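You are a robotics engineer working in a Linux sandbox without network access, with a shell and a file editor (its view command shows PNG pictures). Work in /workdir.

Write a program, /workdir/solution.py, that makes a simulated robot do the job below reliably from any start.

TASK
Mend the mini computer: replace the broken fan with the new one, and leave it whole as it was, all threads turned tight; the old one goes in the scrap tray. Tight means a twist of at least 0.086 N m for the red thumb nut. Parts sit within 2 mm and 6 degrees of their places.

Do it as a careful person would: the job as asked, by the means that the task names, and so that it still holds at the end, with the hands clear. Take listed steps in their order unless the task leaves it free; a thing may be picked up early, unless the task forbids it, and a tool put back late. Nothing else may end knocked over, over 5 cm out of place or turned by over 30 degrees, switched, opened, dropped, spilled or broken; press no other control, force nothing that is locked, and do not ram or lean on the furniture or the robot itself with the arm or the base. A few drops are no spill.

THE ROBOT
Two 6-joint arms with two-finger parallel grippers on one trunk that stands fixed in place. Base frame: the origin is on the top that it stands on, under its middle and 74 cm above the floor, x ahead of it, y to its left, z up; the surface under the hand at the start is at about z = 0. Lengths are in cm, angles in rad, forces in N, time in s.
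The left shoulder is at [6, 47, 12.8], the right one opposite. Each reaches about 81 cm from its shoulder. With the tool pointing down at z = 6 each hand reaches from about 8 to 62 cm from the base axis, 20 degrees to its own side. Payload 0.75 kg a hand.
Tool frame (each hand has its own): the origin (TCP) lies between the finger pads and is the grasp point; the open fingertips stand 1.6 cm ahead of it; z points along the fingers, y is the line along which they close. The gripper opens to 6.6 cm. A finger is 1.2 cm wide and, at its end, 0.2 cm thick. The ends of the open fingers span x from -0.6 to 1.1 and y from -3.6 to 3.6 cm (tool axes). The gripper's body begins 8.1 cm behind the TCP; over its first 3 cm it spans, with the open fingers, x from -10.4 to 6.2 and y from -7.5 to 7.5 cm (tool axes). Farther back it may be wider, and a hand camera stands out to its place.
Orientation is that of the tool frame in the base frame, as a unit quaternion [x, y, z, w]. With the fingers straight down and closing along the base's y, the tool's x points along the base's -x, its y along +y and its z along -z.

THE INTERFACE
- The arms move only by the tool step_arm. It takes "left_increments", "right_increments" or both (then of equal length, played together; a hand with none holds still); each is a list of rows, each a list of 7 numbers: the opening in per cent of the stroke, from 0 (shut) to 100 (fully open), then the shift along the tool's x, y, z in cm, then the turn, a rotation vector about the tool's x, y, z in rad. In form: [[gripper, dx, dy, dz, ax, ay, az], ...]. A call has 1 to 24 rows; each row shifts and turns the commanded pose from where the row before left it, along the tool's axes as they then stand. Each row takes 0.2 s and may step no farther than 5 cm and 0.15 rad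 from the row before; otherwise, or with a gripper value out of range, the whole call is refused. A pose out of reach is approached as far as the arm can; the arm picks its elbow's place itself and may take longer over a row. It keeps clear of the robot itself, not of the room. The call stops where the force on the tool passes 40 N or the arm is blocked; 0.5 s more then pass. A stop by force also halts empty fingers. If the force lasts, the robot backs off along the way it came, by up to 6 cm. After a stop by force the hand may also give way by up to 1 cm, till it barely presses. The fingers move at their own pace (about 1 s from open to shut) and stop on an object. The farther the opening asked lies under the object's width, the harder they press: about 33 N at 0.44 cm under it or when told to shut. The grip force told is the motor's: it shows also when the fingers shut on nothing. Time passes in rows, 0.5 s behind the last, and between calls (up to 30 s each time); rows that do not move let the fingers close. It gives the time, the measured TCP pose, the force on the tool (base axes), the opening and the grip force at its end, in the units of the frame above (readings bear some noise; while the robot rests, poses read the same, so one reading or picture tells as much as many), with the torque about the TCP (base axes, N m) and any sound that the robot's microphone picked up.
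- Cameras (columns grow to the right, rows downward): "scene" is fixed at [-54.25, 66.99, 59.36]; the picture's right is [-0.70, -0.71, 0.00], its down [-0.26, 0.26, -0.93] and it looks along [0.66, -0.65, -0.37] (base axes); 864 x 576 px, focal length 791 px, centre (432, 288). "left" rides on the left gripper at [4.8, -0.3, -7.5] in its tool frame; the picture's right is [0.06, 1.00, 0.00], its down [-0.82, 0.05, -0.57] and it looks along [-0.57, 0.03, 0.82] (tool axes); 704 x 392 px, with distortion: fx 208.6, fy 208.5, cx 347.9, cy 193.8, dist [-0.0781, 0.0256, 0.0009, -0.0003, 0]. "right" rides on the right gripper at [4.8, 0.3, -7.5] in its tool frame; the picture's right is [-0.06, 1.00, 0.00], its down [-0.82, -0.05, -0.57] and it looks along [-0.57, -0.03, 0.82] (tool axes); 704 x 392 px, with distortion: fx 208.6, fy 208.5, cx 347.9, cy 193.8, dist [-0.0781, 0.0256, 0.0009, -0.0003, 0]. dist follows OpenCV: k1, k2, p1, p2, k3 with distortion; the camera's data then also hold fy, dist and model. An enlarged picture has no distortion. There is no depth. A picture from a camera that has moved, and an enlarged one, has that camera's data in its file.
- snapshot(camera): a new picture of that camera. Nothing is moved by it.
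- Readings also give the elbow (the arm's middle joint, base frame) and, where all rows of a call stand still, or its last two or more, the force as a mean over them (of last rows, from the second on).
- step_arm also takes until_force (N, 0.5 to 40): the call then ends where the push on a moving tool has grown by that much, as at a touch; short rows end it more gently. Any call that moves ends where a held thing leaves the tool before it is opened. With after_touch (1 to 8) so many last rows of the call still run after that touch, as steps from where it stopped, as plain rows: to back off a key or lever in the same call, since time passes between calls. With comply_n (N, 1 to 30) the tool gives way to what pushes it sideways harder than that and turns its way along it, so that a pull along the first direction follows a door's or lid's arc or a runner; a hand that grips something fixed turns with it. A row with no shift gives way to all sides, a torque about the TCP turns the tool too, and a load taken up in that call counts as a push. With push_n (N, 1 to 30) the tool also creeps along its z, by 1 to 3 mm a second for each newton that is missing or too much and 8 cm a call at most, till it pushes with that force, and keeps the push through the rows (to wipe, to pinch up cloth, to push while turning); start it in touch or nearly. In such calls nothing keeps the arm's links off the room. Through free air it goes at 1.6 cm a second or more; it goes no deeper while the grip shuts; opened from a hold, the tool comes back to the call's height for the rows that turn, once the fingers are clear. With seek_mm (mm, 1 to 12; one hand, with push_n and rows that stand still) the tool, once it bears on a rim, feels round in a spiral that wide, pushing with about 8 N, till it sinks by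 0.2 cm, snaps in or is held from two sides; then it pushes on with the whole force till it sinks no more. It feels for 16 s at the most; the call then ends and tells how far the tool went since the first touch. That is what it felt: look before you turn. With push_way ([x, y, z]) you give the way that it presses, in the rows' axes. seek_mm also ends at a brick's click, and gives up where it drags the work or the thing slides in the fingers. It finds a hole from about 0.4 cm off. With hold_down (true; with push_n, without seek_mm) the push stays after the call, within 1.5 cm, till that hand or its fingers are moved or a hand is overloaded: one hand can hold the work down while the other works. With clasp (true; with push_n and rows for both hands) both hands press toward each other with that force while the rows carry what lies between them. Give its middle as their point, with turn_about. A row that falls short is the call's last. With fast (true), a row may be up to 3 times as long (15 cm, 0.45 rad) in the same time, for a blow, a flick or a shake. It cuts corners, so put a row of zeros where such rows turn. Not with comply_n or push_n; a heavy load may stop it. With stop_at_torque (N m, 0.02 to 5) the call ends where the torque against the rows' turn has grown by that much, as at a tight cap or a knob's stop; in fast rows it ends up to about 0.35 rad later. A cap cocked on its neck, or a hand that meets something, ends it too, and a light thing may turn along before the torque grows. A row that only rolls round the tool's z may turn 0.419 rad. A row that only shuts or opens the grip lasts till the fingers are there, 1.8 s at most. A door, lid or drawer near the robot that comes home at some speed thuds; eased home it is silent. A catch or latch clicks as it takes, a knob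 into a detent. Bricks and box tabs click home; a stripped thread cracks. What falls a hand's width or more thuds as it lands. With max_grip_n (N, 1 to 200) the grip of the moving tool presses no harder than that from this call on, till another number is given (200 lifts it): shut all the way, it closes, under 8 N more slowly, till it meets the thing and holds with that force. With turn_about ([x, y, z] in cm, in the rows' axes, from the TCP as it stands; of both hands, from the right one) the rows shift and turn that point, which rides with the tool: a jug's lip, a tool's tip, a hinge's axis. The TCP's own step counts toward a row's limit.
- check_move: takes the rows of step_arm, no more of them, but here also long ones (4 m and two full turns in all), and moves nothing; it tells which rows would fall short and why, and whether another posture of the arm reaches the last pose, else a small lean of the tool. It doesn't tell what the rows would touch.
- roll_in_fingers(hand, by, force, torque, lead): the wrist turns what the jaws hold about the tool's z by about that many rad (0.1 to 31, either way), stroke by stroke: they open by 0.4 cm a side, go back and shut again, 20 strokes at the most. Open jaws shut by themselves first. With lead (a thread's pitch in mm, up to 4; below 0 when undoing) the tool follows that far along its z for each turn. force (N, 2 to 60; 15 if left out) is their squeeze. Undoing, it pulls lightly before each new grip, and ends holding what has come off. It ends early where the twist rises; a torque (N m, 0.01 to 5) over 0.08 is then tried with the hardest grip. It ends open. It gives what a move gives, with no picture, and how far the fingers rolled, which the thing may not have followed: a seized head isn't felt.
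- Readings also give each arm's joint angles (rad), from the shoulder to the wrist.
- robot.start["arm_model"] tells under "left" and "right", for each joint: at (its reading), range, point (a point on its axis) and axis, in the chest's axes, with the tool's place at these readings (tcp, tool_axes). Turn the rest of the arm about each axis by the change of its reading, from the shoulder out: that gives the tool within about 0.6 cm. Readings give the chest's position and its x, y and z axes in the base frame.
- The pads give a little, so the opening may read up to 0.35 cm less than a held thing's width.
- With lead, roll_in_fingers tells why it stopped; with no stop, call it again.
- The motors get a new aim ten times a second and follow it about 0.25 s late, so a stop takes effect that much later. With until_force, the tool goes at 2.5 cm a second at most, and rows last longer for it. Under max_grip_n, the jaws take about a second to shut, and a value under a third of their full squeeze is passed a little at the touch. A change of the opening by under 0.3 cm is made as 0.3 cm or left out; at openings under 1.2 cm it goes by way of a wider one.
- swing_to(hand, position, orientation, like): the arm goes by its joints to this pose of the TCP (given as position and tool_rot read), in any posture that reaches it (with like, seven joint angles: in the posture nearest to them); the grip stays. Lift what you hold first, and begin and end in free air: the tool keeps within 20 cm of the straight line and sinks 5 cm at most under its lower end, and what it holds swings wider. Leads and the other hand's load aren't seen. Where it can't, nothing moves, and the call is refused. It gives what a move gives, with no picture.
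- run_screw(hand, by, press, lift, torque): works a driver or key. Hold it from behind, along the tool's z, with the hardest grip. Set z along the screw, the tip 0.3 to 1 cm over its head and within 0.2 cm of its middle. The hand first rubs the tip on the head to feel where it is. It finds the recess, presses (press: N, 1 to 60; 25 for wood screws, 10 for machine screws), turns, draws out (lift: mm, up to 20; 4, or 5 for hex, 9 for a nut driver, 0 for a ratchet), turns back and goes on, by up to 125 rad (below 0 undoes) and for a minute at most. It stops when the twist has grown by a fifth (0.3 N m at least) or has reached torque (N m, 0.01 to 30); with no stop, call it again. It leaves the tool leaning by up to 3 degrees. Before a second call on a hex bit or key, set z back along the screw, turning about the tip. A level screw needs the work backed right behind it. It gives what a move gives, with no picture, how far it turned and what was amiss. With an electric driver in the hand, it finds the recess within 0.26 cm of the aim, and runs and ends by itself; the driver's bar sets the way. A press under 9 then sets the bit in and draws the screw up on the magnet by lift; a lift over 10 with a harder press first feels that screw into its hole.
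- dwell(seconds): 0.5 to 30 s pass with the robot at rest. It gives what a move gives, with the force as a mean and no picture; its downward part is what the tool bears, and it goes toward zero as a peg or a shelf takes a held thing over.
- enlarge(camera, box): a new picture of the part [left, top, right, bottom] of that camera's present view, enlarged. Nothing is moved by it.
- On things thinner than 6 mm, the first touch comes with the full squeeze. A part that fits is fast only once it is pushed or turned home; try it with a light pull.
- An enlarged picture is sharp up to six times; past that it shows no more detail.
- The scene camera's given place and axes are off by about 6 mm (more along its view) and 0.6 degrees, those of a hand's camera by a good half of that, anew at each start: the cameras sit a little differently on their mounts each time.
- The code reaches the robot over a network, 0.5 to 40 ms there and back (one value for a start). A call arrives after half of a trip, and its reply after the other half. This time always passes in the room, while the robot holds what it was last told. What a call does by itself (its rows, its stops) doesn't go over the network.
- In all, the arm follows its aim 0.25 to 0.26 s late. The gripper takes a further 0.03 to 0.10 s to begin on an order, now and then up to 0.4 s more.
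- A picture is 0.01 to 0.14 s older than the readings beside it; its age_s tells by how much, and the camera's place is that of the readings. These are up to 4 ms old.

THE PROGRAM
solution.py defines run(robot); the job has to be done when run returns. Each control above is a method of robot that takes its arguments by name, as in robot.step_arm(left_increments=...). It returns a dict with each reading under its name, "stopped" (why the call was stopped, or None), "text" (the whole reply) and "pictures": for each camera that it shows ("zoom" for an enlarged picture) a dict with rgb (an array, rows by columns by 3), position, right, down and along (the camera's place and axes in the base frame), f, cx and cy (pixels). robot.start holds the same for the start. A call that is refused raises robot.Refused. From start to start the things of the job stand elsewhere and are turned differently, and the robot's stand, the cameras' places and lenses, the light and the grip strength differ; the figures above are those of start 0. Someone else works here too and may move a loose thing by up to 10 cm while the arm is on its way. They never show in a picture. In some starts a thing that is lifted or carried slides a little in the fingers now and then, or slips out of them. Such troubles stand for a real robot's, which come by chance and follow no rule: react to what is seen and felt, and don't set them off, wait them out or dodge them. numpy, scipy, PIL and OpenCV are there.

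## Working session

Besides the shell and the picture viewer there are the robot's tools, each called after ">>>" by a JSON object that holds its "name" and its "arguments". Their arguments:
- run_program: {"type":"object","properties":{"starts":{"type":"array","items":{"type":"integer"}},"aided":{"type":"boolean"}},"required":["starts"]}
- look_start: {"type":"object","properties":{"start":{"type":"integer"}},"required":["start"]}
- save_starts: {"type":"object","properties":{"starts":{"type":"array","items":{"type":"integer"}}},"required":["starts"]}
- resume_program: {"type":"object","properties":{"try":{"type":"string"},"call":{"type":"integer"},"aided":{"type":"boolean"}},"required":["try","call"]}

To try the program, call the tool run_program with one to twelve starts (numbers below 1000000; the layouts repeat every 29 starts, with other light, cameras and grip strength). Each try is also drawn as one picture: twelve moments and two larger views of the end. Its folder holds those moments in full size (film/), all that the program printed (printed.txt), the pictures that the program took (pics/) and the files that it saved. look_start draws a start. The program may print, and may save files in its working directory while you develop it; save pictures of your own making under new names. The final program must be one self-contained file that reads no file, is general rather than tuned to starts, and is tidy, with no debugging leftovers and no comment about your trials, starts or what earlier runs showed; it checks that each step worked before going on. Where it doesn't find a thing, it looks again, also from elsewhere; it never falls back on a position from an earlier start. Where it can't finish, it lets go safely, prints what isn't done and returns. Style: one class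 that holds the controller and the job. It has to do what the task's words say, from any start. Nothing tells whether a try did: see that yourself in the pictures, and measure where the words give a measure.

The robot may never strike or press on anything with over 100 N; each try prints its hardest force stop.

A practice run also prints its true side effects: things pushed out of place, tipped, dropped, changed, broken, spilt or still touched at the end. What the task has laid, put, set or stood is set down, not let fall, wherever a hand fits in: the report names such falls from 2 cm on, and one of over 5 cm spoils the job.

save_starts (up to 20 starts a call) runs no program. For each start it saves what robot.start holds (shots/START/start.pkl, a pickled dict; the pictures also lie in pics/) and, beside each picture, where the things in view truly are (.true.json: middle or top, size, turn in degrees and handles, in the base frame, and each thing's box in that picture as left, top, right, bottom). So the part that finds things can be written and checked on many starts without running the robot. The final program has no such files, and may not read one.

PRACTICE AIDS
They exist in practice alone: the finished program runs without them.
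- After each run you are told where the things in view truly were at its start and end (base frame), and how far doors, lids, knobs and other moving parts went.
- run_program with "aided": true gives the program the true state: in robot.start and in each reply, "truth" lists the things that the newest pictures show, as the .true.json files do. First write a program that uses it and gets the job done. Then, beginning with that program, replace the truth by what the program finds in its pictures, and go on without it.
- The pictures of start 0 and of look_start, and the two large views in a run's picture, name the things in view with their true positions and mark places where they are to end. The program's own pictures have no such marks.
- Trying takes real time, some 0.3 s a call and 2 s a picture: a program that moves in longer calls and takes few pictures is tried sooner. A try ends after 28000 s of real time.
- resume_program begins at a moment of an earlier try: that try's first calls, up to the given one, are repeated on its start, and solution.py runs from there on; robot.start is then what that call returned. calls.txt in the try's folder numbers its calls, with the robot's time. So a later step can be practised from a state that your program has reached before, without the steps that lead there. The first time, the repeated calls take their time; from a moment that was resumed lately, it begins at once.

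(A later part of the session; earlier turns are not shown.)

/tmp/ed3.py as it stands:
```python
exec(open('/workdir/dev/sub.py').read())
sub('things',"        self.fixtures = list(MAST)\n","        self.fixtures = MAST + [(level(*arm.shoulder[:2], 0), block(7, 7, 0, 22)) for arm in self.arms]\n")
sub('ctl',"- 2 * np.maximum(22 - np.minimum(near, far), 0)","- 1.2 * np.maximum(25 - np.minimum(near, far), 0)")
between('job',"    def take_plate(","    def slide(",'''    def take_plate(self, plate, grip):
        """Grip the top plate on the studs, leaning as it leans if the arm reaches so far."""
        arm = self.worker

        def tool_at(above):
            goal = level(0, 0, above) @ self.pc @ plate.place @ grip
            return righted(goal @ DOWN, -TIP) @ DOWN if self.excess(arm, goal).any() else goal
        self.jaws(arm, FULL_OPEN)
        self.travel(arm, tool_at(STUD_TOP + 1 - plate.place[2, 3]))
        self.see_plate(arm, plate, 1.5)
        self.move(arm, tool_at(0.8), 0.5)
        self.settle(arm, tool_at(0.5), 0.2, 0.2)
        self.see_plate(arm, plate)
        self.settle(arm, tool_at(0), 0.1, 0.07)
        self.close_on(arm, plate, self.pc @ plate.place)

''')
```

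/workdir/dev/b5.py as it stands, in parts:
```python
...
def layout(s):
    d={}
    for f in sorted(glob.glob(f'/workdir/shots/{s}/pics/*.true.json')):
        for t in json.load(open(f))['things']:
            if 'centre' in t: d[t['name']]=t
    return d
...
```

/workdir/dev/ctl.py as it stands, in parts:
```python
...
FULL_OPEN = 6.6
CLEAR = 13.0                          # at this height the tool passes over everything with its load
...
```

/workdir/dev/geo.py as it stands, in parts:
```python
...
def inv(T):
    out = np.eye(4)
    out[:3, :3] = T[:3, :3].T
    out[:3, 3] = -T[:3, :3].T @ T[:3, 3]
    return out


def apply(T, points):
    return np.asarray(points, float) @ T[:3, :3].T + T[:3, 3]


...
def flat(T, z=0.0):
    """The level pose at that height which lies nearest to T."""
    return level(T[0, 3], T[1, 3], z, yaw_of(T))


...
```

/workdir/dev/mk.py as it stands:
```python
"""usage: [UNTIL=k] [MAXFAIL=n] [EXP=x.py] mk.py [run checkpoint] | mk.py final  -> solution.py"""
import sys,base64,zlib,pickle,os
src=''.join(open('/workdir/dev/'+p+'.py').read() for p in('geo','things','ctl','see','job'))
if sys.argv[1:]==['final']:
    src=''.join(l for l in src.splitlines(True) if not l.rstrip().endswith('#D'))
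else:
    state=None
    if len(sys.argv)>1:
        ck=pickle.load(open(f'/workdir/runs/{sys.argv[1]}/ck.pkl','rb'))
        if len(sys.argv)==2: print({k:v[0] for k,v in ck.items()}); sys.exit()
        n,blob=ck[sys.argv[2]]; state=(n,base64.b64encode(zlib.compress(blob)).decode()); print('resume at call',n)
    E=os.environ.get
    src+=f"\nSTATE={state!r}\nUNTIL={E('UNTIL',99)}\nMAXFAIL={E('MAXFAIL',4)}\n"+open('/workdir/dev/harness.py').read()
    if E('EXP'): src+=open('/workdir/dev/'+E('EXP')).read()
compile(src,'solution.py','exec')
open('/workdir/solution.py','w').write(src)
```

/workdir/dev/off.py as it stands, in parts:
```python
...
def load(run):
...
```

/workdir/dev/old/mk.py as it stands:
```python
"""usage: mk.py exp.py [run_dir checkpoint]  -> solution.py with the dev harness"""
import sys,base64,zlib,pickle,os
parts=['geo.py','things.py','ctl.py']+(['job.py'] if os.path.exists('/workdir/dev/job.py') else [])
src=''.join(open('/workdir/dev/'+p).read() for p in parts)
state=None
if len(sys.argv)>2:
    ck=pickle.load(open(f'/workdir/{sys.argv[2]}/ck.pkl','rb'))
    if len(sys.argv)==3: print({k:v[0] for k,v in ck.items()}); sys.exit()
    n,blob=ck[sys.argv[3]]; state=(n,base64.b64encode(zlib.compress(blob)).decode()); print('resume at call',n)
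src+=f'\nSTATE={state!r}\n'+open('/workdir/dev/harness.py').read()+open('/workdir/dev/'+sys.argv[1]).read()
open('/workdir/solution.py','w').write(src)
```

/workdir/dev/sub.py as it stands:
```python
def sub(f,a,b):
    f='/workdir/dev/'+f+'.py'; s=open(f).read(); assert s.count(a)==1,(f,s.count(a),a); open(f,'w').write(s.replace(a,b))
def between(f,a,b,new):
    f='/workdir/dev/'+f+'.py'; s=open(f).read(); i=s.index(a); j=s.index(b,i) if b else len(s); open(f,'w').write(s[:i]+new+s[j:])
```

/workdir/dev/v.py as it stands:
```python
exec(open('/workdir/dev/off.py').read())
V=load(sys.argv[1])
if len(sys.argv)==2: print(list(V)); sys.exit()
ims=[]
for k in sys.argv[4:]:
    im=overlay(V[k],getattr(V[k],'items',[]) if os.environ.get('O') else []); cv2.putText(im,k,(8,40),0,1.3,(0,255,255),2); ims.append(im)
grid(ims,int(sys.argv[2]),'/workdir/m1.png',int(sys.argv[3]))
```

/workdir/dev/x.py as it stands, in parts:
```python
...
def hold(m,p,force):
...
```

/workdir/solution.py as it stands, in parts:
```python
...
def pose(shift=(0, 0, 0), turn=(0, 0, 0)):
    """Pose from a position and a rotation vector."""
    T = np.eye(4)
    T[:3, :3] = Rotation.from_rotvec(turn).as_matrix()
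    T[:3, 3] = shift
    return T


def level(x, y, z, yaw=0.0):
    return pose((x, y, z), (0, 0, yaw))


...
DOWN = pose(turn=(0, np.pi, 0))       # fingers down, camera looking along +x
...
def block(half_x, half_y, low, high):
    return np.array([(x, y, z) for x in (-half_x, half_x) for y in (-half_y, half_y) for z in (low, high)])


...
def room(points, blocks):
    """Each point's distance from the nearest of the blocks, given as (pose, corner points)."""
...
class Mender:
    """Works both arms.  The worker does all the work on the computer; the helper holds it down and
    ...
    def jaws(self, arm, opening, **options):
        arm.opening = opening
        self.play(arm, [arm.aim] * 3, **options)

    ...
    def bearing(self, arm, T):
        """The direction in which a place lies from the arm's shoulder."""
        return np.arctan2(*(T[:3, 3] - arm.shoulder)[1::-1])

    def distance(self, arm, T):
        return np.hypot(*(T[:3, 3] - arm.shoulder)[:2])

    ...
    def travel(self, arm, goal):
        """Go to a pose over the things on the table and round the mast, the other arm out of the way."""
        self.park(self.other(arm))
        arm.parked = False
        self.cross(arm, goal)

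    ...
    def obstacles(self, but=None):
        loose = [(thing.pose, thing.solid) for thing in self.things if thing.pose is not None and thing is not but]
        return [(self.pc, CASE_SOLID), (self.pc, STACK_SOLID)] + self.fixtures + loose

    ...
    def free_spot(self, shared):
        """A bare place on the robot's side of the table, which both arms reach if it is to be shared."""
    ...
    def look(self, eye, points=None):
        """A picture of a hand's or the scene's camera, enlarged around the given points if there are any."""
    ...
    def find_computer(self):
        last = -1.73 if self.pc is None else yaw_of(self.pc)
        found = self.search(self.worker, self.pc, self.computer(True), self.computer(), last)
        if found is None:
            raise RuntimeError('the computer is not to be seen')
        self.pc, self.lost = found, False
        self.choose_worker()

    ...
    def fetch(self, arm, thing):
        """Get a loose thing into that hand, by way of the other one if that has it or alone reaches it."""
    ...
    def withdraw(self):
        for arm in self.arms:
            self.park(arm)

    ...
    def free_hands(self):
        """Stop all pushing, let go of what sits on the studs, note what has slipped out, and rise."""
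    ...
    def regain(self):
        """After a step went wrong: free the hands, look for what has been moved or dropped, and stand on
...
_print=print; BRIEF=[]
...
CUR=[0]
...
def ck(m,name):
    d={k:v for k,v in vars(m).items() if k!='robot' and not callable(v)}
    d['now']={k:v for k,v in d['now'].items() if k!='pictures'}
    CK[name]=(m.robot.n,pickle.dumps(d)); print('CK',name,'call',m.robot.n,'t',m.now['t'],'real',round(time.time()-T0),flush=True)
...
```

```bash
cd /workdir; sed -i "s/^sub('things',/sub('ctl',/" /tmp/ed3.py; python3 /tmp/ed3.py && MAXFAIL=6 python3 dev/mk.py && cat > dev/p5.py <<'E'
__name__='x'
exec(open('/workdir/dev/b5.py').read())
exec(open('/workdir/solution.py').read())
print=_print
for s in range(29):
    d=layout(s); st=pickle.load(open(f'/workdir/shots/{s}/start.pkl','rb'))
    m=Mender(SimpleNamespace(start=st)); P=lambda n:level(*d[n]['centre'][:2],0,np.radians(d[n]['yaw']))
    m.search=lambda *a:P('mini computer'); m.find_computer()
    m.new_fan.pose=P('new fan'); m.tray.pose=P('scrap tray') if 'scrap tray' in d else None
    out=[]
    for th in (*m.nuts,m.guard,m.filter,m.old_fan):
        sp=m.free_spot(th is m.old_fan); g=room(sp[:3,3]+(0,0,1),m.obstacles()); th.place=None; th.pose=sp
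        out.append('(%4.1f %5.1f) g%.1f s%2.0f m%2.0f'%(*sp[:2,3],g,min(m.distance(a,sp) for a in m.arms),np.hypot(*sp[:2,3])))
    print(s,' | '.join(out))
E
python3 dev/p5.py
```

```text
0 ( 8.0  14.5) g8.8 s33 m17 | (19.0  21.0) g8.6 s29 m28 | ( 0.5  20.5) g8.5 s27 m21 | (10.5  22.5) g7.4 s25 m25 | (11.5  -7.0) g6.2 s40 m13
1 ( 6.5  22.0) g8.5 s25 m23 | ( 0.0  21.5) g5.7 s26 m22 | (13.0  24.5) g5.7 s24 m28 | (23.5  30.0) g5.8 s24 m38 | (16.0  -0.5) g8.5 s48 m16
2 (11.5  17.5) g8.6 s30 m21 | (18.5  25.0) g8.6 s25 m31 | ( 2.0  16.0) g8.7 s31 m16 | (12.0  24.0) g5.7 s24 m27 | (15.5  -3.0) g6.9 s45 m16
3 ( 5.5  16.5) g8.5 s31 m17 | (19.0  25.5) g8.8 s25 m32 | ( 0.0  22.5) g7.0 s25 m22 | (10.5  22.5) g6.7 s25 m25 | ( 8.5  -9.0) g5.3 s38 m12
4 (19.0  16.0) g8.8 s34 m25 | (19.0  25.5) g8.7 s25 m32 | ( 9.5  16.5) g8.7 s31 m19 | ( 0.0  22.5) g7.8 s25 m22 | ( 9.0   8.5) g5.0 s39 m12
5 ( 8.5 -16.5) g8.5 s31 m19 | ( 0.0 -21.0) g8.6 s27 m21 | (15.0 -18.0) g5.8 s30 m23 | ( 1.0 -13.0) g7.2 s34 m13 | (10.0   8.5) g5.7 s39 m13
6 (19.0 -12.5) g8.7 s37 m23 | (18.0 -22.0) g8.7 s28 m28 | ( 9.5 -13.5) g8.7 s34 m17 | ( 1.0 -22.0) g8.5 s25 m22 | (19.0   5.5) g5.8 s44 m20
7 (19.0  19.0) g8.6 s31 m27 | ( 9.5  13.0) g8.6 s34 m16 | ( 6.5  22.0) g8.5 s25 m23 | (22.0  28.0) g8.5 s25 m36 | (11.5   6.5) g5.8 s41 m13
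8 (19.0  12.5) g11.0 s37 m23 | (19.0  22.0) g8.7 s28 m29 | ( 9.5  14.0) g8.7 s33 m17 | ( 0.5  22.0) g8.5 s26 m22 | (15.5  -4.0) g8.8 s44 m16
9 ( 1.0  21.5) g8.6 s26 m22 | (22.0  27.5) g8.5 s25 m35 | ( 0.0  15.0) g5.7 s33 m15 | ( 7.0  25.0) g5.5 s22 m26 | (23.5  -1.0) g6.7 s49 m24
10 (11.5  12.0) g8.5 s35 m17 | (17.0  20.0) g8.6 s29 m26 | ( 7.0  20.5) g8.6 s27 m22 | (22.5  28.0) g8.6 s25 m36 | (13.5  -6.5) g5.7 s41 m15
11 (19.0  10.5) g9.0 s39 m22 | (19.0  20.0) g8.7 s30 m28 | (10.0  13.5) g8.5 s34 m17 | ( 1.5  22.0) g8.5 s25 m22 | (15.0   3.5) g6.9 s44 m15
12 ( 9.5  21.0) g8.6 s26 m23 | ( 0.5  17.5) g8.7 s30 m18 | (16.5  24.5) g6.5 s25 m30 | ( 7.0  15.0) g5.5 s32 m17 | (15.0  -5.0) g6.4 s43 m16
13 ( 8.5  16.5) g8.6 s31 m19 | ( 1.0  22.5) g8.5 s25 m23 | (19.5  26.0) g8.2 s25 m32 | (11.5  22.5) g5.6 s25 m25 | (12.5  -3.0) g5.7 s44 m13
14 ( 6.0  18.0) g8.7 s29 m19 | (19.0  25.5) g8.2 s25 m32 | (12.0  22.5) g6.4 s25 m26 | ( 0.0  22.5) g6.4 s25 m22 | (11.0  -7.0) g5.7 s40 m13
15 (16.5  20.5) g8.8 s29 m26 | ( 7.0  18.5) g8.8 s29 m20 | ( 0.0  22.5) g7.0 s25 m22 | (22.5  28.0) g8.5 s25 m36 | (16.0   2.5) g6.7 s46 m16
16 (11.5  16.0) g8.6 s31 m20 | (17.0  24.5) g8.7 s25 m30 | ( 2.0  16.0) g8.7 s31 m16 | (10.5  22.5) g5.7 s25 m25 | (14.0  -1.5) g5.7 s46 m14
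17 (17.5  21.5) g8.6 s28 m28 | ( 8.0  20.5) g8.7 s27 m22 | ( 0.0  22.5) g7.3 s25 m22 | (23.5  29.0) g8.5 s25 m37 | (16.0   0.0) g8.5 s48 m16
18 (12.0  22.5) g8.5 s25 m26 | ( 3.0  18.5) g8.8 s29 m19 | (19.5  26.0) g7.2 s25 m32 | ( 9.5  16.5) g5.5 s31 m19 | (13.5   4.5) g5.7 s43 m14
19 (14.0  11.0) g8.6 s37 m18 | (19.0  19.5) g8.8 s30 m27 | ( 9.5  19.5) g8.6 s28 m22 | ( 0.0  16.0) g7.1 s32 m16 | (14.5   4.0) g6.1 s44 m15
20 ( 9.5  15.0) g8.5 s32 m18 | (19.0  25.0) g8.6 s26 m31 | ( 0.0  16.0) g8.7 s32 m16 | (11.5  22.5) g6.8 s25 m25 | (14.5  -6.5) g7.2 s41 m16
21 ( 8.5  22.0) g8.6 s25 m24 | ( 1.0  16.0) g8.5 s31 m16 | (19.0  25.5) g8.1 s25 m32 | ( 0.0  23.0) g6.2 s25 m23 | (13.5  -6.5) g6.8 s41 m15
22 ( 4.0  17.5) g8.6 s30 m18 | (19.5  26.0) g8.5 s25 m32 | ( 9.5  22.0) g6.0 s25 m24 | ( 0.0  23.0) g5.7 s25 m23 | (12.5  -5.0) g5.5 s42 m13
23 ( 0.0  22.5) g7.4 s25 m22 | (19.5  26.0) g7.2 s25 m32 | ( 0.0  16.0) g5.7 s32 m16 | (13.0  24.0) g5.6 s24 m27 | (16.0  -3.0) g8.6 s45 m16
24 ( 6.0  15.5) g8.6 s32 m17 | (18.5  22.5) g8.6 s28 m29 | ( 0.0  22.5) g8.1 s25 m22 | (10.5  22.5) g7.2 s25 m25 | (10.0  -7.5) g5.5 s40 m12
25 ( 3.0  20.0) g8.9 s27 m20 | (23.5  29.5) g7.6 s25 m38 | (17.5  27.0) g5.5 s23 m32 | ( 6.5  14.0) g5.9 s33 m15 | (16.0  -3.5) g8.6 s45 m16
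26 ( 0.0  21.0) g6.4 s27 m21 | (23.5  29.0) g6.2 s25 m37 | ( 1.5  14.5) g5.8 s33 m15 | ( 0.0  27.5) g5.7 s20 m28 | (19.0   1.0) g7.2 s48 m19
27 (13.0  22.5) g8.6 s25 m26 | ( 1.0  22.5) g11.2 s25 m23 | ( 7.0  20.0) g5.5 s27 m21 | (23.5  29.5) g6.0 s25 m38 | (16.0   0.0) g8.4 s48 m16
28 ( 8.0 -14.5) g8.6 s33 m17 | (14.0 -22.0) g8.5 s26 m26 | ( 0.5 -20.5) g8.5 s27 m21 | (19.5 -25.0) g5.2 s26 m32 | (10.0   8.5) g5.8 s39 m13
```

```bash
cd /workdir; cat > dev/p6.py <<'E'
__name__='x'
exec(open('/workdir/dev/b5.py').read())
exec(open('/workdir/solution.py').read())
print=_print
for s in range(29):
    d=layout(s); st=pickle.load(open(f'/workdir/shots/{s}/start.pkl','rb'))
    m=Mender(SimpleNamespace(start=st)); P=lambda n:level(*d[n]['centre'][:2],0,np.radians(d[n]['yaw']))
    m.search=lambda *a:P('mini computer'); m.find_computer()
    m.new_fan.pose=P('new fan'); m.tray.pose=P('scrap tray') if 'scrap tray' in d else None
    if 'leaflet' not in d: print(s,'no leaflet'); continue
    L=[(P('leaflet'),block(21,9.65,0,26.5))]
    out=[]
    for th in (*m.nuts,m.guard,m.filter,m.old_fan):
        sp=m.free_spot(th is m.old_fan); th.place=None; th.pose=sp
        out.append(room(sp[:3,3],L))
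    print(s,np.round(out,0),end=' ; ')
E
python3 dev/p6.py
cat > dev/z3.py <<'E'
def tell(m,tag):
    m.look(m.scene)
    _print(tag,[(t['centre'],t['tilt']) for t in m.robot.truth if 'nut' in t['name'] and t['centre'][2]<7] if m.robot.truth else '', 'lying' if m.nuts[0].lying else 'standing')
def topple(m,nut,h,tilt,side):
    arm=m.worker
    m.fetch(arm,nut)
    spot=m.free_spot(False)
    m.travel(arm,spot@level(0,0,h,m.bearing(arm,spot)+side)@pose(turn=(0,-tilt,0))@DOWN)
    m.jaws(arm,3.0)
def exp(m):
    nut=m.nuts[0]
    for k,(h,tilt,side) in enumerate(((4,0.9,1.5),(5,0.8,-1.5),(8,0.7,1.2),(13,0.3,1.0),(4,0.9,-1.4),(13,0.5,0))):
        CUR[0]=k
        topple(m,nut,h,tilt,side); m.free_hands(); m.withdraw(); tell(m,f'{k} dropped'); ck(m,f'd{k}')
        for n in range(4):
            try: m.regain(); break
            except (RuntimeError,m.robot.Refused) as e:
                print('Trouble:',e,' < '.join(f.name for f in traceback.extract_tb(e.__traceback__)[::-1])); 
        else: return
        m.withdraw(); tell(m,f'{k} regained'); ck(m,f'r{k}')
E
EXP=z3.py python3 dev/mk.py 042_start122 2
```

```text
0 [34. 24. 42. 32. 34.] ; 1 no leaflet
2 [34. 27. 43. 33. 32.] ; 3 [34. 20. 39. 29. 34.] ; 4 [25. 24. 34. 43. 35.] ; 5 [39. 48. 33. 46. 37.] ; 6 [32. 35. 42. 52. 29.] ; 7 [14. 24. 27. 16. 23.] ; 8 [31. 32. 41. 50. 33.] ; 9 [31. 15. 31. 26. 10.] ; 10 [33. 27. 37. 21. 31.] ; 11 [30. 32. 39. 49. 33.] ; 12 [32. 40. 26. 34. 23.] ; 13 [37. 45. 26. 34. 34.] ; 14 [42. 31. 37. 49. 32.] ; 15 [29. 39. 46. 24. 30.] ; 16 [34. 28. 43. 35. 31.] ; 17 [28. 36. 44. 27. 27.] ; 18 [40. 49. 33. 42. 36.] ; 19 [25. 19. 28. 38. 26.] ; 20 [36. 24. 45. 32. 35.] ; 21 [40. 48. 29. 48. 37.] ; 22 [27. 13. 22. 31. 22.] ; 23 [37. 24. 35. 27. 19.] ; 24 [38. 26. 44. 34. 34.] ; 25 no leaflet
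26 [25.  3. 25. 24. 12.] ; 27 [35. 47. 41. 28. 27.] ; 28 [33. 27. 41. 22. 30.] ; resume at call 119
```

```bash
cd /workdir; cat > /tmp/ed4.py <<'E'
exec(open('/workdir/dev/sub.py').read())
between('ctl',"    def free_spot(","",'''    def free_spot(self, shared):
        """A bare place on the robot's side of the table, which both arms reach if it is to be shared."""
        def over(values, limit):
            return np.maximum(values - limit, 0)
        spots = np.array([(x, y, 1.0) for x in np.arange(0, 24, 0.5) for y in np.arange(-40, 40, 0.5)])
        near, far, mast, case = (np.hypot(*(spots - point)[:, :2].T) for point in (
            self.worker.shoulder, self.helper.shoulder, 0, self.pc[:3, 3]))
        stretch = np.maximum(near, far) if shared else near
        gap = room(spots, self.obstacles())
        cost = (3 * over(5.5, gap) + 0.7 * over(8.5, gap) + 0.5 * over(16, mast) + 0.03 * case
                + 1.2 * over(25, np.minimum(near, far)) + 0.5 * over(spots[:, 0], 19)
                + 0.1 * over(stretch, 40) + over(stretch, 54) + 9 * over(stretch, 56.4))
        if not shared:
            cost += 0.5 * over(self.distance(self.helper, self.pc) + 5, far) + 2 * over(spots[:, 0], 19)
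        return level(*spots[cost.argmin(), :2], 0)
''')
E
python3 /tmp/ed4.py; MAXFAIL=6 python3 dev/mk.py; python3 dev/p6.py; echo; python3 dev/p5.py | sed -n '2p;10p;23p;26p;27p;28p'; EXP=z3.py python3 dev/mk.py 042_start122 2
```

```text
0 [34. 24. 42. 32. 34.] ; 1 no leaflet
2 [34. 27. 43. 33. 32.] ; 3 [34. 20. 39. 29. 34.] ; 4 [25. 24. 34. 43. 35.] ; 5 [39. 48. 33. 46. 37.] ; 6 [32. 35. 42. 52. 29.] ; 7 [14. 24. 27. 17. 23.] ; 8 [31. 32. 41. 50. 33.] ; 9 [31. 16. 31. 26. 10.] ; 10 [33. 27. 37. 25. 31.] ; 11 [30. 32. 39. 49. 33.] ; 12 [32. 40. 26. 34. 23.] ; 13 [37. 45. 27. 44. 34.] ; 14 [42. 31. 37. 49. 32.] ; 15 [29. 39. 46. 27. 30.] ; 16 [34. 28. 43. 35. 31.] ; 17 [28. 36. 44. 29. 27.] ; 18 [40. 49. 34. 42. 36.] ; 19 [25. 19. 28. 38. 26.] ; 20 [36. 24. 45. 32. 35.] ; 21 [40. 48. 29. 48. 37.] ; 22 [27. 13. 22. 31. 22.] ; 23 [37. 24. 35. 27. 19.] ; 24 [38. 26. 44. 34. 34.] ; 25 no leaflet
26 [25. 25.  7. 24. 12.] ; 27 [35. 47. 41. 32. 27.] ; 28 [33. 27. 41. 40. 30.] ; 
1 ( 6.5  22.0) g8.5 s25 m23 | ( 0.0  21.5) g5.7 s26 m22 | (13.0  24.5) g5.7 s24 m28 | ( 4.0  15.5) g6.0 s32 m16 | (16.0  -0.5) g8.5 s48 m16
9 ( 1.0  21.5) g8.6 s26 m22 | (19.0  26.0) g5.6 s25 m32 | ( 0.0  15.0) g5.7 s33 m15 | ( 7.0  25.0) g5.5 s22 m26 | (23.5  -1.0) g6.7 s49 m24
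22 ( 4.0  17.5) g8.6 s30 m18 | (19.0  25.5) g7.8 s25 m32 | ( 9.5  22.0) g6.0 s25 m24 | ( 0.0  23.0) g5.7 s25 m23 | (12.5  -5.0) g5.5 s42 m13
25 ( 3.0  20.0) g8.9 s27 m20 | (19.0  27.0) g5.5 s24 m33 | ( 6.5  14.0) g5.9 s33 m15 | ( 8.0  25.0) g5.7 s22 m26 | (16.0  -3.5) g8.6 s45 m16
26 ( 0.0  21.0) g6.4 s27 m21 | ( 1.5  14.5) g5.8 s33 m15 | (19.0  30.5) g5.8 s21 m36 | ( 0.0  27.5) g5.7 s20 m28 | (19.0   1.0) g7.2 s48 m19
27 (13.0  22.5) g8.6 s25 m26 | ( 1.0  22.5) g11.2 s25 m23 | ( 7.0  20.0) g5.5 s27 m21 | (18.0  27.5) g5.7 s23 m33 | (16.0   0.0) g8.4 s48 m16
resume at call 119
```

>>> {"name": "resume_program", "arguments": {"try": "042_start122", "call": 119, "aided": true}}

```text
start 122: the program ran to its end; ended at 580 s after 165 calls; force stops 0; side effects: none; picture: runs/044_start122/film.png
truly, at the start (base frame, cm): mini computer middle [34.5, -0.6, 4.4], turned -98.0 degrees; new fan middle [14.4, -1.6, 0.8], turned 46.0 degrees; dust filter middle [34.5, -0.6, 7.0], turned -98.0 degrees; finger guard middle [34.5, -0.6, 7.5], turned -98.0 degrees; red thumb nut middle [32.8, 1.6, 8.3], turned -98.0 degrees; red thumb nut middle [36.3, -2.9, 8.3], turned -98.0 degrees; broken fan middle [34.5, -0.6, 5.9], turned -98.0 degrees; scrap tray top [34.8, -19.6, 0.4], turned -54.0 degrees; leaflet middle [58.3, 7.4, 13.3], turned -81.0 degrees; scrap tray middle [34.8, -19.6, 1.4], turned -54.0 degrees
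truly, at the end (base frame, cm): mini computer middle [34.5, -0.6, 4.4], turned -98.0 degrees; new fan middle [14.4, -1.6, 0.8], turned 46.0 degrees; dust filter middle [34.5, -0.6, 7.0], turned -98.0 degrees; finger guard middle [34.5, -0.6, 7.5], turned -98.0 degrees; red thumb nut middle [8.8, -5.3, 0.8], turned -131.0 degrees; red thumb nut middle [36.2, -2.9, 8.3], turned -98.0 degrees; broken fan middle [34.5, -0.6, 6.0], turned -98.0 degrees; scrap tray top [21.0, -20.8, 0.4], turned -80.0 degrees; scrap tray middle [21.0, -20.8, 1.4], turned -80.0 degrees
0 dropped [([30.0, -15.0, 0.8], 90)] standing
0 regained [([18.4, -12.4, 0.6], 180)] standing
1 dropped [([22.3, -11.5, 0.8], 90)] standing
1 regained [([17.8, -12.3, 0.6], 0)] standing
2 dropped [([14.2, -9.1, 0.8], 90)] standing
2 Trouble: the thumb nut is not where it was see_loose < pick_up < regain < exp
2 CUT None ["right hand out of reach, approached as far as the arm can: row 8 (row 8: the arm would meet the robot's body; short by 0.9 cm and 0.0 rad)"]
2 Trouble: the right arm stopped: out of reach play < move < cross < travel < pick_up < regain < exp
2 CUT None ["right hand out of reach, approached as far as the arm can: row 8 (row 8: the arm would meet the robot's body; short by 0.6 cm and 0.0 rad)"]
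2 Trouble: the right arm stopped: out of reach play < move < cross < travel < pick_up < regain < exp
2 CUT None ["right hand out of reach, approached as far as the arm can: row 8 (row 8: the arm would meet the robot's body; short by 0.8 cm and 0.0 rad)"]
2 Trouble: the right arm stopped: out of reach play < move < cross < travel < pick_up < regain < exp
2 CK end call 284 t 580.0 real 397
```

```bash
cd /workdir; sed 's/  */ /g' runs/044_start122/log.txt | cut -c1-150 | head -120
```

```text
 loose 0 0.94 [ 3.1 1.5 -0.2 -0. 0.1 -0. ]
 loose 1 0.99 [-0. -0.7 0.3 0. 0.2 0. ]
 settle 1 [ 1.3 0.2 -0. 0.1 0.2 -0.2]
 loose 2 0.92 [ 0.2 -0.5 -0.2 0. 0.4 -0. ]
 settle 1 [ 0. 0.4 -0.7 -0. -0.1 -0.2]
 shut 1.46 33.0 [ 3.7 -0.4 20.5]
 load 3 0.91 [-0. -0.1 -0. -0.2 0.4 0. ]
CK d0 call 142 t 298.2 real 204
 scan right 5 thumb nut False [ 30.32 -14.74 0. ] 0.0
 scan right 6 thumb nut True [ 30.32 -14.74 0. ] 0.81
 loose 7 0.94 [ 0.7 0.8 4.4 0. 0.3 -0.8]
 loose 8 0.9 [-0.2 0.5 -0.6 0.1 0.7 -0.1]
 settle 2 [ 2.1 -0.1 3.1 0.1 0.5 -0.1]
 loose 9 0.88 [ 0. 0.2 -0.9 0. 0.1 -0.2]
 settle 1 [ 1.1 0.3 0.2 -0. 0.2 0. ]
 shut 1.76 33.2 [ 2.6 -0.3 19.8]
 load 10 0.94 [ 0. -1.6 -1.1 -0.6 -0.3 -0.4]
 load 11 0.95 [-0.1 0.1 -0.3 0.8 0.3 0. ]
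 settle 2 [-1.2 0.2 0.9 -0.1 -0.2 0. ]
 down [-1.8 -1.1 -1.7 -0.1 0.5 -0.2] 6.89
CK r0 call 171 t 366.4 real 257
 loose 12 0.84 [ 5.3 -4.1 0.1 0.2 0.1 0. ]
 loose 13 0.92 [-0.4 0.4 -0.4 0.4 -0. 0. ]
 settle 1 [-1.6 -0.4 -1.1 0.1 -0.3 -0.2]
 loose 14 0.96 [-0.5 0.1 -0.4 0.2 0. -0. ]
 settle 1 [ 0.8 -0. 0.3 0.1 0.2 0. ]
 shut 1.46 33.1 [ 2.9 0.1 19.5]
 load 15 0.91 [-0.1 -0.2 -0.1 0.1 -0.3 0. ]
CK d1 call 193 t 408.9 real 285
 scan right 17 thumb nut False [ 22.62 -11.22 0. ] 0.0
 scan right 18 thumb nut True [ 22.62 -11.22 0. ] 0.98
 loose 19 0.9 [-1.5 -0.8 3.2 0. -0.6 -0.2]
 loose 20 0.82 [-0.9 -0. -1.5 -0. -0.8 0.2]
 settle 3 [ 0.8 1.4 2.5 -0.3 0. 0.2]
 loose 21 0.86 [ 0.1 -0.2 -0.5 -0.1 0.1 -0.6]
 settle 2 [-0. -0.5 0.7 0.2 0. 0.1]
 shut 1.46 33.1 [ 3.7 0.6 19.3]
 load 22 1.0 [-0.4 0.1 -0.4 0. 0.3 -0.2]
 load 23 0.99 [-0.1 -0. 0.1 -0. -0.2 0. ]
 settle 1 [-1.6 -0.1 1.1 0.3 -0.4 0.2]
 down [ 2.2 3.7 -1.2 0.4 -0.6 -0.4] 3.7
CK r1 call 223 t 480.7 real 333
 loose 24 0.85 [-11.6 5. -0. -0.1 0.2 0. ]
 loose 25 0.97 [ 0.9 -0.3 -0.5 -0.2 0.2 0. ]
 settle 1 [ 1.4 -0.5 0.3 0.3 0.3 -0.3]
 loose 26 0.9 [ 0.2 -0. -0.2 -0.2 -0. -0. ]
 settle 1 [-0.9 0.4 -0.5 -0. -0.2 -0.3]
 shut 1.46 33.1 [ 4.7 -0.4 20.3]
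 load 27 0.93 [ 0. -0.1 0.3 -0.7 0.2 -0. ]
CK d2 call 245 t 523.1 real 361
 scan right 29 thumb nut False [14.59 -8.91 0. ] 0.0
 scan right 30 thumb nut True [14.59 -8.91 0. ] 0.88
 loose 31 0.93 [ 1.1 -0.1 3. -0. 0.4 -0.3]
 loose 32 0.0 
Trouble: the thumb nut is not where it was see_loose < pick_up < regain < exp
 scan right 34 thumb nut False [ 9.2 -5.06 0. ] 0.0
 scan right 35 thumb nut True [ 9.2 -5.06 0. ] 0.89
 loose 36 0.93 [-0.8 -0.5 1.7 0. -0.4 0.2]
CUT None ["right hand out of reach, approached as far as the arm can: row 8 (row 8: the arm would meet the robot's body; short by 0.9 cm and 0.0 rad)"
Trouble: the right arm stopped: out of reach play < move < cross < travel < pick_up < regain < exp
 loose 37 0.9 [ 0.4 0.1 0.2 0. -0.6 -0.1]
CUT None ["right hand out of reach, approached as far as the arm can: row 8 (row 8: the arm would meet the robot's body; short by 0.6 cm and 0.0 rad)"
Trouble: the right arm stopped: out of reach play < move < cross < travel < pick_up < regain < exp
 loose 38 0.92 [ 0.1 0. -0.1 0. -0.6 0.1]
CUT None ["right hand out of reach, approached as far as the arm can: row 8 (row 8: the arm would meet the robot's body; short by 0.8 cm and 0.0 rad)"
Trouble: the right arm stopped: out of reach play < move < cross < travel < pick_up < regain < exp
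CK end call 284 t 580.0 real 397
```

View /workdir/runs/044_start122/film.png

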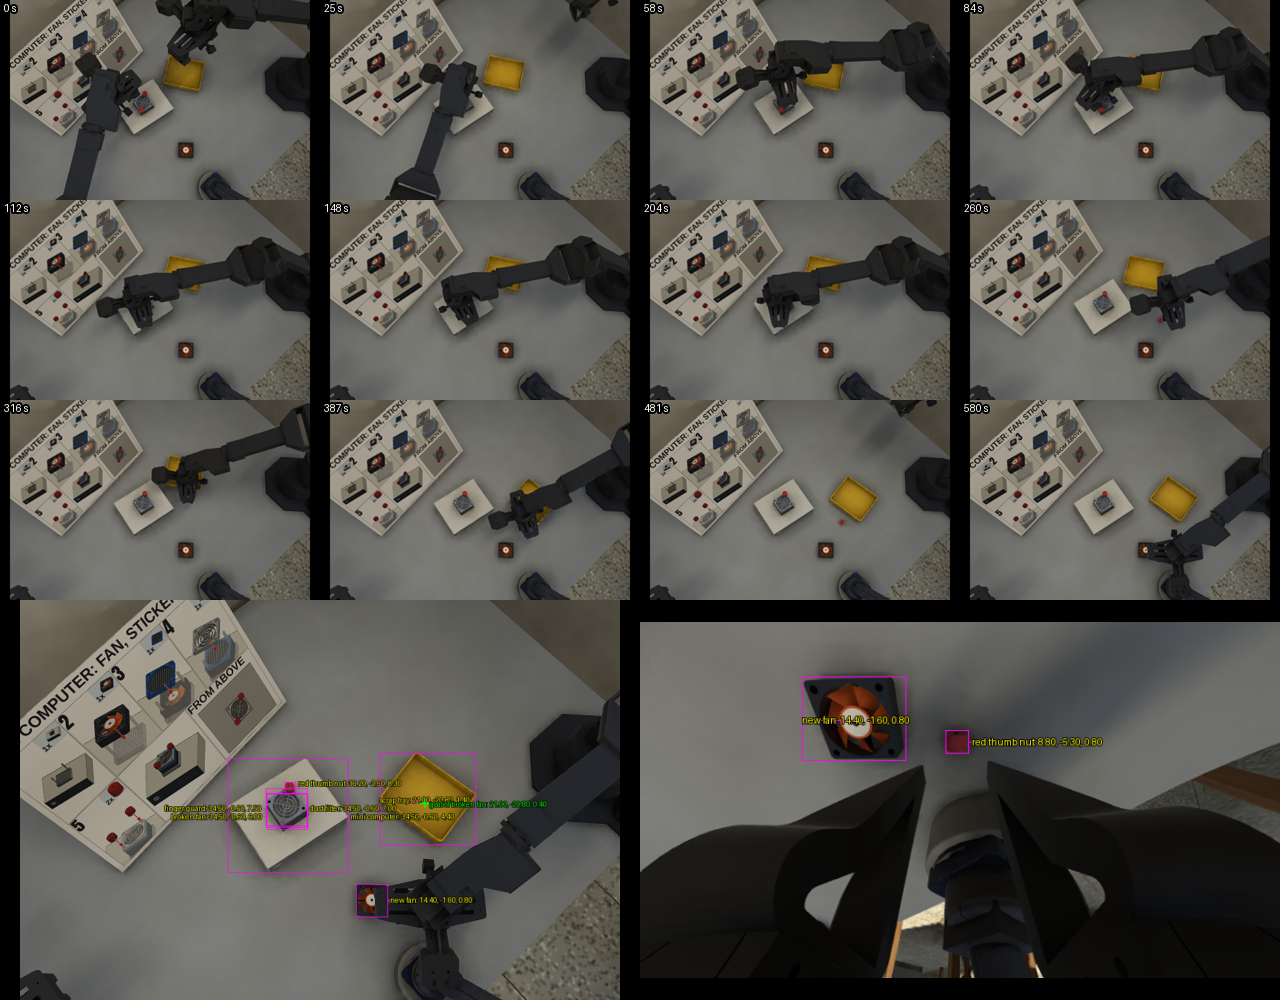

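```bash
cd /workdir; for f in runs/03[49]_start*/log.txt runs/042_start*/log.txt; do awk -v f=$f '/^=====/{st=$2} /^Trouble/ && /(left the tool|slipped|not where)/ {t=substr($0,10,44); getline; w=$0; sub(/FAIL at call [0-9]+ /,"",w); gsub(/:[0-9]+/,"",w); gsub(/ /,"",w); want=1; next} want && /scan/ && $NF>0.65 {sub(/runs./,"",f); sub(/.log.txt/,"",f); l=$0; gsub(/ +/," ",l); print f,st,(t~/where/?"MOVED":"SLIP"),substr(w,1,60),l; want=0}' $f; done | cut -c1-190
```

```text
034_start23 4 SLIP play<move<cross<travel<lay<set_down<take_off<attempt  scan left 95 dust filter False [ 0.048 18.084 0. ] 0.94
039_start35 6 MOVED see_loose<pick_up<fetch<fit_plate<attempt  scan right 134 new fan False [22.224 -6.732 0. ] 0.95
039_start39 8 SLIP play<move<rise<cross<travel<put_on<fit_plate<attempt  scan left 219 finger guard False [ 8.76 21.648 0. ] 0.99
039_start41 4 SLIP play<move<lay<set_down<take_off<attempt  scan left 92 dust filter False [ 0.312 26.136 0. ] 0.93
039_start41 7 MOVED see_loose<pick_up<fetch<fit_plate<attempt  scan left 181 dust filter False [-7.74 21.912 0. ] 0.97
039_start45 6 MOVED see_loose<pick_up<fetch<fit_plate<attempt  scan right 187 new fan False [14.436 -2.64 0. ] 0.97
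039_start46 6 MOVED see_loose<pick_up<fetch<fit_plate<attempt  scan left 144 new fan False [23.016 -4.092 0. ] 0.94
042_start122 10 MOVED see_loose<pick_up<fetch<screw_on<attempt  scan right 277 thumb nut False [ 17.67 -15.62 0. ] 0.93
042_start151 10 MOVED see_loose<pick_up<fetch<screw_on<attempt  scan right 291 thumb nut False [ 19.76 -14.08 0. ] 0.99
042_start33 7 MOVED see_loose<pick_up<fetch<fit_plate<attempt  scan left 181 dust filter False [ 0.18 31.944 0. ] 0.86
042_start37 5 SLIP play<shake<settle<lay<scrap<attempt  scan right 151 broken fan False [ 21.3 -26.004 0. ] 1.0
042_start63 7 MOVED see_loose<pick_up<fetch<fit_plate<attempt  scan right 201 dust filter False [ 19.716 -26.796 0. ] 0.93
042_start64 6 MOVED see_loose<pick_up<fetch<fit_plate<attempt  scan right 138 new fan False [10.212 -5.016 0. ] 0.88
042_start98 6 SLIP play<move<cross<travel<lay<set_down<fetch<fit_plate<attempt  scan left 171 new fan False [15.624 5.148 0. ] 0.89
042_start98 9 MOVED see_loose<pick_up<fetch<screw_on<attempt  scan left 278 thumb nut False [14.7 14.3 0. ] 0.9
```

```bash
cd /workdir; for f in runs/03[249]_start*/log.txt runs/042_start*/log.txt; do awk -v f=$f '/^=====/{st=$2} /^Trouble/ && /(left the tool|slipped)/ {getline; w=$0; sub(/FAIL at call [0-9]+ /,"",w); gsub(/:[0-9]+/,"",w); gsub(/ /,"",w); want=1; n=0; next} want && /scan/ {n++} want && ((/scan/ && $(NF-1)+0>-1 && $NF>0.65) || /^=====/ || /shut/) {g=f; sub(/runs./,"",g); sub(/.log.txt/,"",g); l=$0; gsub(/ +/," ",l); print g,st,substr(w,1,62),n,l; want=0}' $f 2>/dev/null; done | cut -c1-170
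```

```text
032_start0 10 play<glide<roll<screw_on<attempt 0  shut 1.51 12.1 [ 0.2 -0.9 19.1]
032_start0 10 play<glide<roll<screw_on<attempt 0  shut 1.48 15.8 [ 0.2 0.2 18.8]
032_start23 1 play<move<cross<travel<set_down<take_off<attempt 1  scan left 33 thumb nut [17.23 27.61 0. ] 0.97
034_start19 1 play<glide<roll<unscrew<take_off<attempt 0  shut 1.46 32.0 [-0.2 -0.3 20.9]
034_start23 4 play<move<cross<travel<lay<set_down<take_off<attempt 1  scan left 95 dust filter False [ 0.048 18.084 0. ] 0.94
039_start39 8 play<move<rise<cross<travel<put_on<fit_plate<attempt 1  scan left 219 finger guard False [ 8.76 21.648 0. ] 0.99
039_start41 4 play<move<lay<set_down<take_off<attempt 1  scan left 92 dust filter False [ 0.312 26.136 0. ] 0.93
039_start53 4 play<shake<slide<lift_off<take_off<attempt 0  shut 4.87 32.6 [-12. 0.9 17.9]
039_start53 10 pc2850.93[16.9173.8047.777][-120.880.4] 0  shut 1.45 33.1 [-0.9 0.1 21.4]
042_start151 3 play<shake<heave<slide<lift_off<take_off<attempt 0  shut 4.88 32.5 [-11.9 -1.1 17.1]
042_start151 9 tracking0.30952380952380953 0  shut 1.47 32.6 [ 0. 1.2 18.7]
042_start33 10 tracking0.35375494071146246 0  shut 1.45 33.0 [ 0.4 -0.1 21.7]
042_start37 5 play<shake<settle<lay<scrap<attempt 1  scan right 151 broken fan False [ 21.3 -26.004 0. ] 1.0
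042_start98 4 play<shake<heave<slide<lift_off<take_off<attempt 0  shut 4.91 33.3 [19. 0.8 18.5]
042_start98 6 play<move<cross<travel<lay<set_down<fetch<fit_plate<attempt 1  scan left 171 new fan False [15.624 5.148 0. ] 0.89
```

```bash
cd /workdir; cat > dev/z4.py <<'E'
def tell(m,tag,name):
    m.look(m.scene)
    for t in m.robot.truth or []:
        if name in t['name']: _print(tag,t['name'],apply(inv(flat(m.pc)),t['centre']).round(1),'tilt',t['tilt'],'z',t['foot_top_z'])
def drop(m,th,d,way):
    arm=m.worker
    m.fetch(arm,th)
    m.travel(arm,level(*apply(flat(m.pc),(d*np.cos(way),d*np.sin(way),0))[:2],CLEAR,m.bearing(arm,m.pc)+0.3)@DOWN@pose((-arm.hold[0,3],0,0)))
    m.jaws(arm,FULL_OPEN if th.stud is None else 3.0)
def recover(m):
    for n in range(3):
        try: m.regain(); return True
        except (RuntimeError,m.robot.Refused) as e:
            print('Trouble:',e,' < '.join(f.name for f in traceback.extract_tb(e.__traceback__)[::-1]))
def series(m,th,name,L):
    for k,(d,way) in enumerate(L):
        CUR[0]=k
        if th.place is not None: (m.lift_off if th.stud is None else m.unscrew)(th)
        ck(m,f'h{k}')
        drop(m,th,d,way); m.free_hands(); m.withdraw(); tell(m,f'{k} dropped {d}',name); ck(m,f'd{k}')
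        if not recover(m): return
        m.withdraw(); tell(m,f'{k} regained',name); ck(m,f'r{k}')
def exp(m):
    series(m,m.filter,'filter',[(5.5,0),(9.5,0),(0.5,2),(8.5,0),(2,-1),(3.5,0.5),(7,-1.57)])
E
EXP=z4.py python3 dev/mk.py 042_start48 4
```

```text
resume at call 222
```

>>> {"name": "resume_program", "arguments": {"try": "042_start48", "call": 222, "aided": true}}

```text
start 48: the program ran to its end; ended at 726 s after 84 calls; force stops 0; side effects: none; picture: runs/045_start48/film.png
truly, at the start (base frame, cm): mini computer middle [27.0, 1.7, 4.4], turned -106.0 degrees; new fan middle [6.0, -8.6, 0.8], turned -65.0 degrees; dust filter middle [27.0, 1.7, 7.0], turned -106.0 degrees; finger guard middle [27.0, 1.7, 7.5], turned -106.0 degrees; red thumb nut middle [25.6, 4.2, 8.3], turned -106.0 degrees; red thumb nut middle [28.4, -0.8, 8.3], turned -106.0 degrees; broken fan middle [27.0, 1.7, 5.9], turned -106.0 degrees; scrap tray top [25.6, -28.2, 0.4], turned -94.0 degrees; leaflet middle [51.1, 5.7, 13.3], turned -77.0 degrees; scrap tray middle [25.6, -28.2, 1.4], turned -94.0 degrees
truly, at the end (base frame, cm): mini computer middle [27.0, 1.7, 4.4], turned -106.0 degrees; new fan middle [6.0, -8.6, 0.8], turned -65.0 degrees; dust filter middle [25.1, -2.5, 5.9], turned 146.0 degrees; finger guard middle [5.8, 15.3, 0.3], turned 120.0 degrees; red thumb nut middle [14.1, 11.2, 0.6], turned -143.0 degrees; red thumb nut middle [18.8, 19.7, 0.6], turned -136.0 degrees; broken fan middle [27.0, 1.7, 6.0], turned -106.0 degrees; scrap tray top [25.6, -28.2, 0.4], turned -94.0 degrees; leaflet middle [51.1, 5.7, 13.3], turned -77.0 degrees; scrap tray middle [25.6, -28.2, 1.4], turned -94.0 degrees
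0 dropped 5.5 dust filter [ 4.7 -1.1  5.9] tilt 27 z [4.2, 7.7]
0 regained dust filter [ 4.7 -1.1  5.9] tilt 27 z [4.2, 7.7]
1 Traceback RuntimeError('the dust filter is not on the studs')
1 CK end call 306 t 725.7 real 672
```

```bash
cd /workdir; grep -E 'scan|plate|CK' runs/045_start48/log.txt | sed 's/  */ /g' | cut -c1-120 | tail -40; O=1 python3 dev/v.py 045_start48 3 500 $(grep scan runs/045_start48/log.txt | awk '{print $3}' | tail -3); ls runs/045_start48/film | tail -3
```

```text
 plate 1 0.81 [ 0.1 -0. -0.1 -0.4 1.2 -0.1]
 plate 3 0.87 [-0.1 -0.1 -0.2 0.5 -0.1 -0.1]
CK h0 call 284 t 675.3 real 616
CK d0 call 291 t 691.5 real 628
 scan left 31 dust filter False [26.184 -3.96 0. ] 0.38
 scan left 32 dust filter False [56.148 8.58 0. ] 0.46
 scan left 33 dust filter False [53.244 8.976 0. ] 0.0
 scan left 34 dust filter False [25.656 -2.772 3.97 ] 0.0
 scan left 35 dust filter False [27.768 1.056 3.97 ] 0.0
 scan left 36 dust filter False [27.372 -3.828 3.97 ] 0.0
 scan left 37 dust filter False [27.108 1.716 6.7 ] 0.76
CK r0 call 302 t 704.1 real 646
 self.take_plate(plate, grip)
 File "solution.py", line 1239, in take_plate
 self.see_plate(arm, plate, 1.5)
 File "solution.py", line 1002, in see_plate
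 raise RuntimeError(f'the {plate.name} is not on the studs')
CK end call 306 t 725.7 real 672
09_522s.png
10_691s.png
11_726s.png
```

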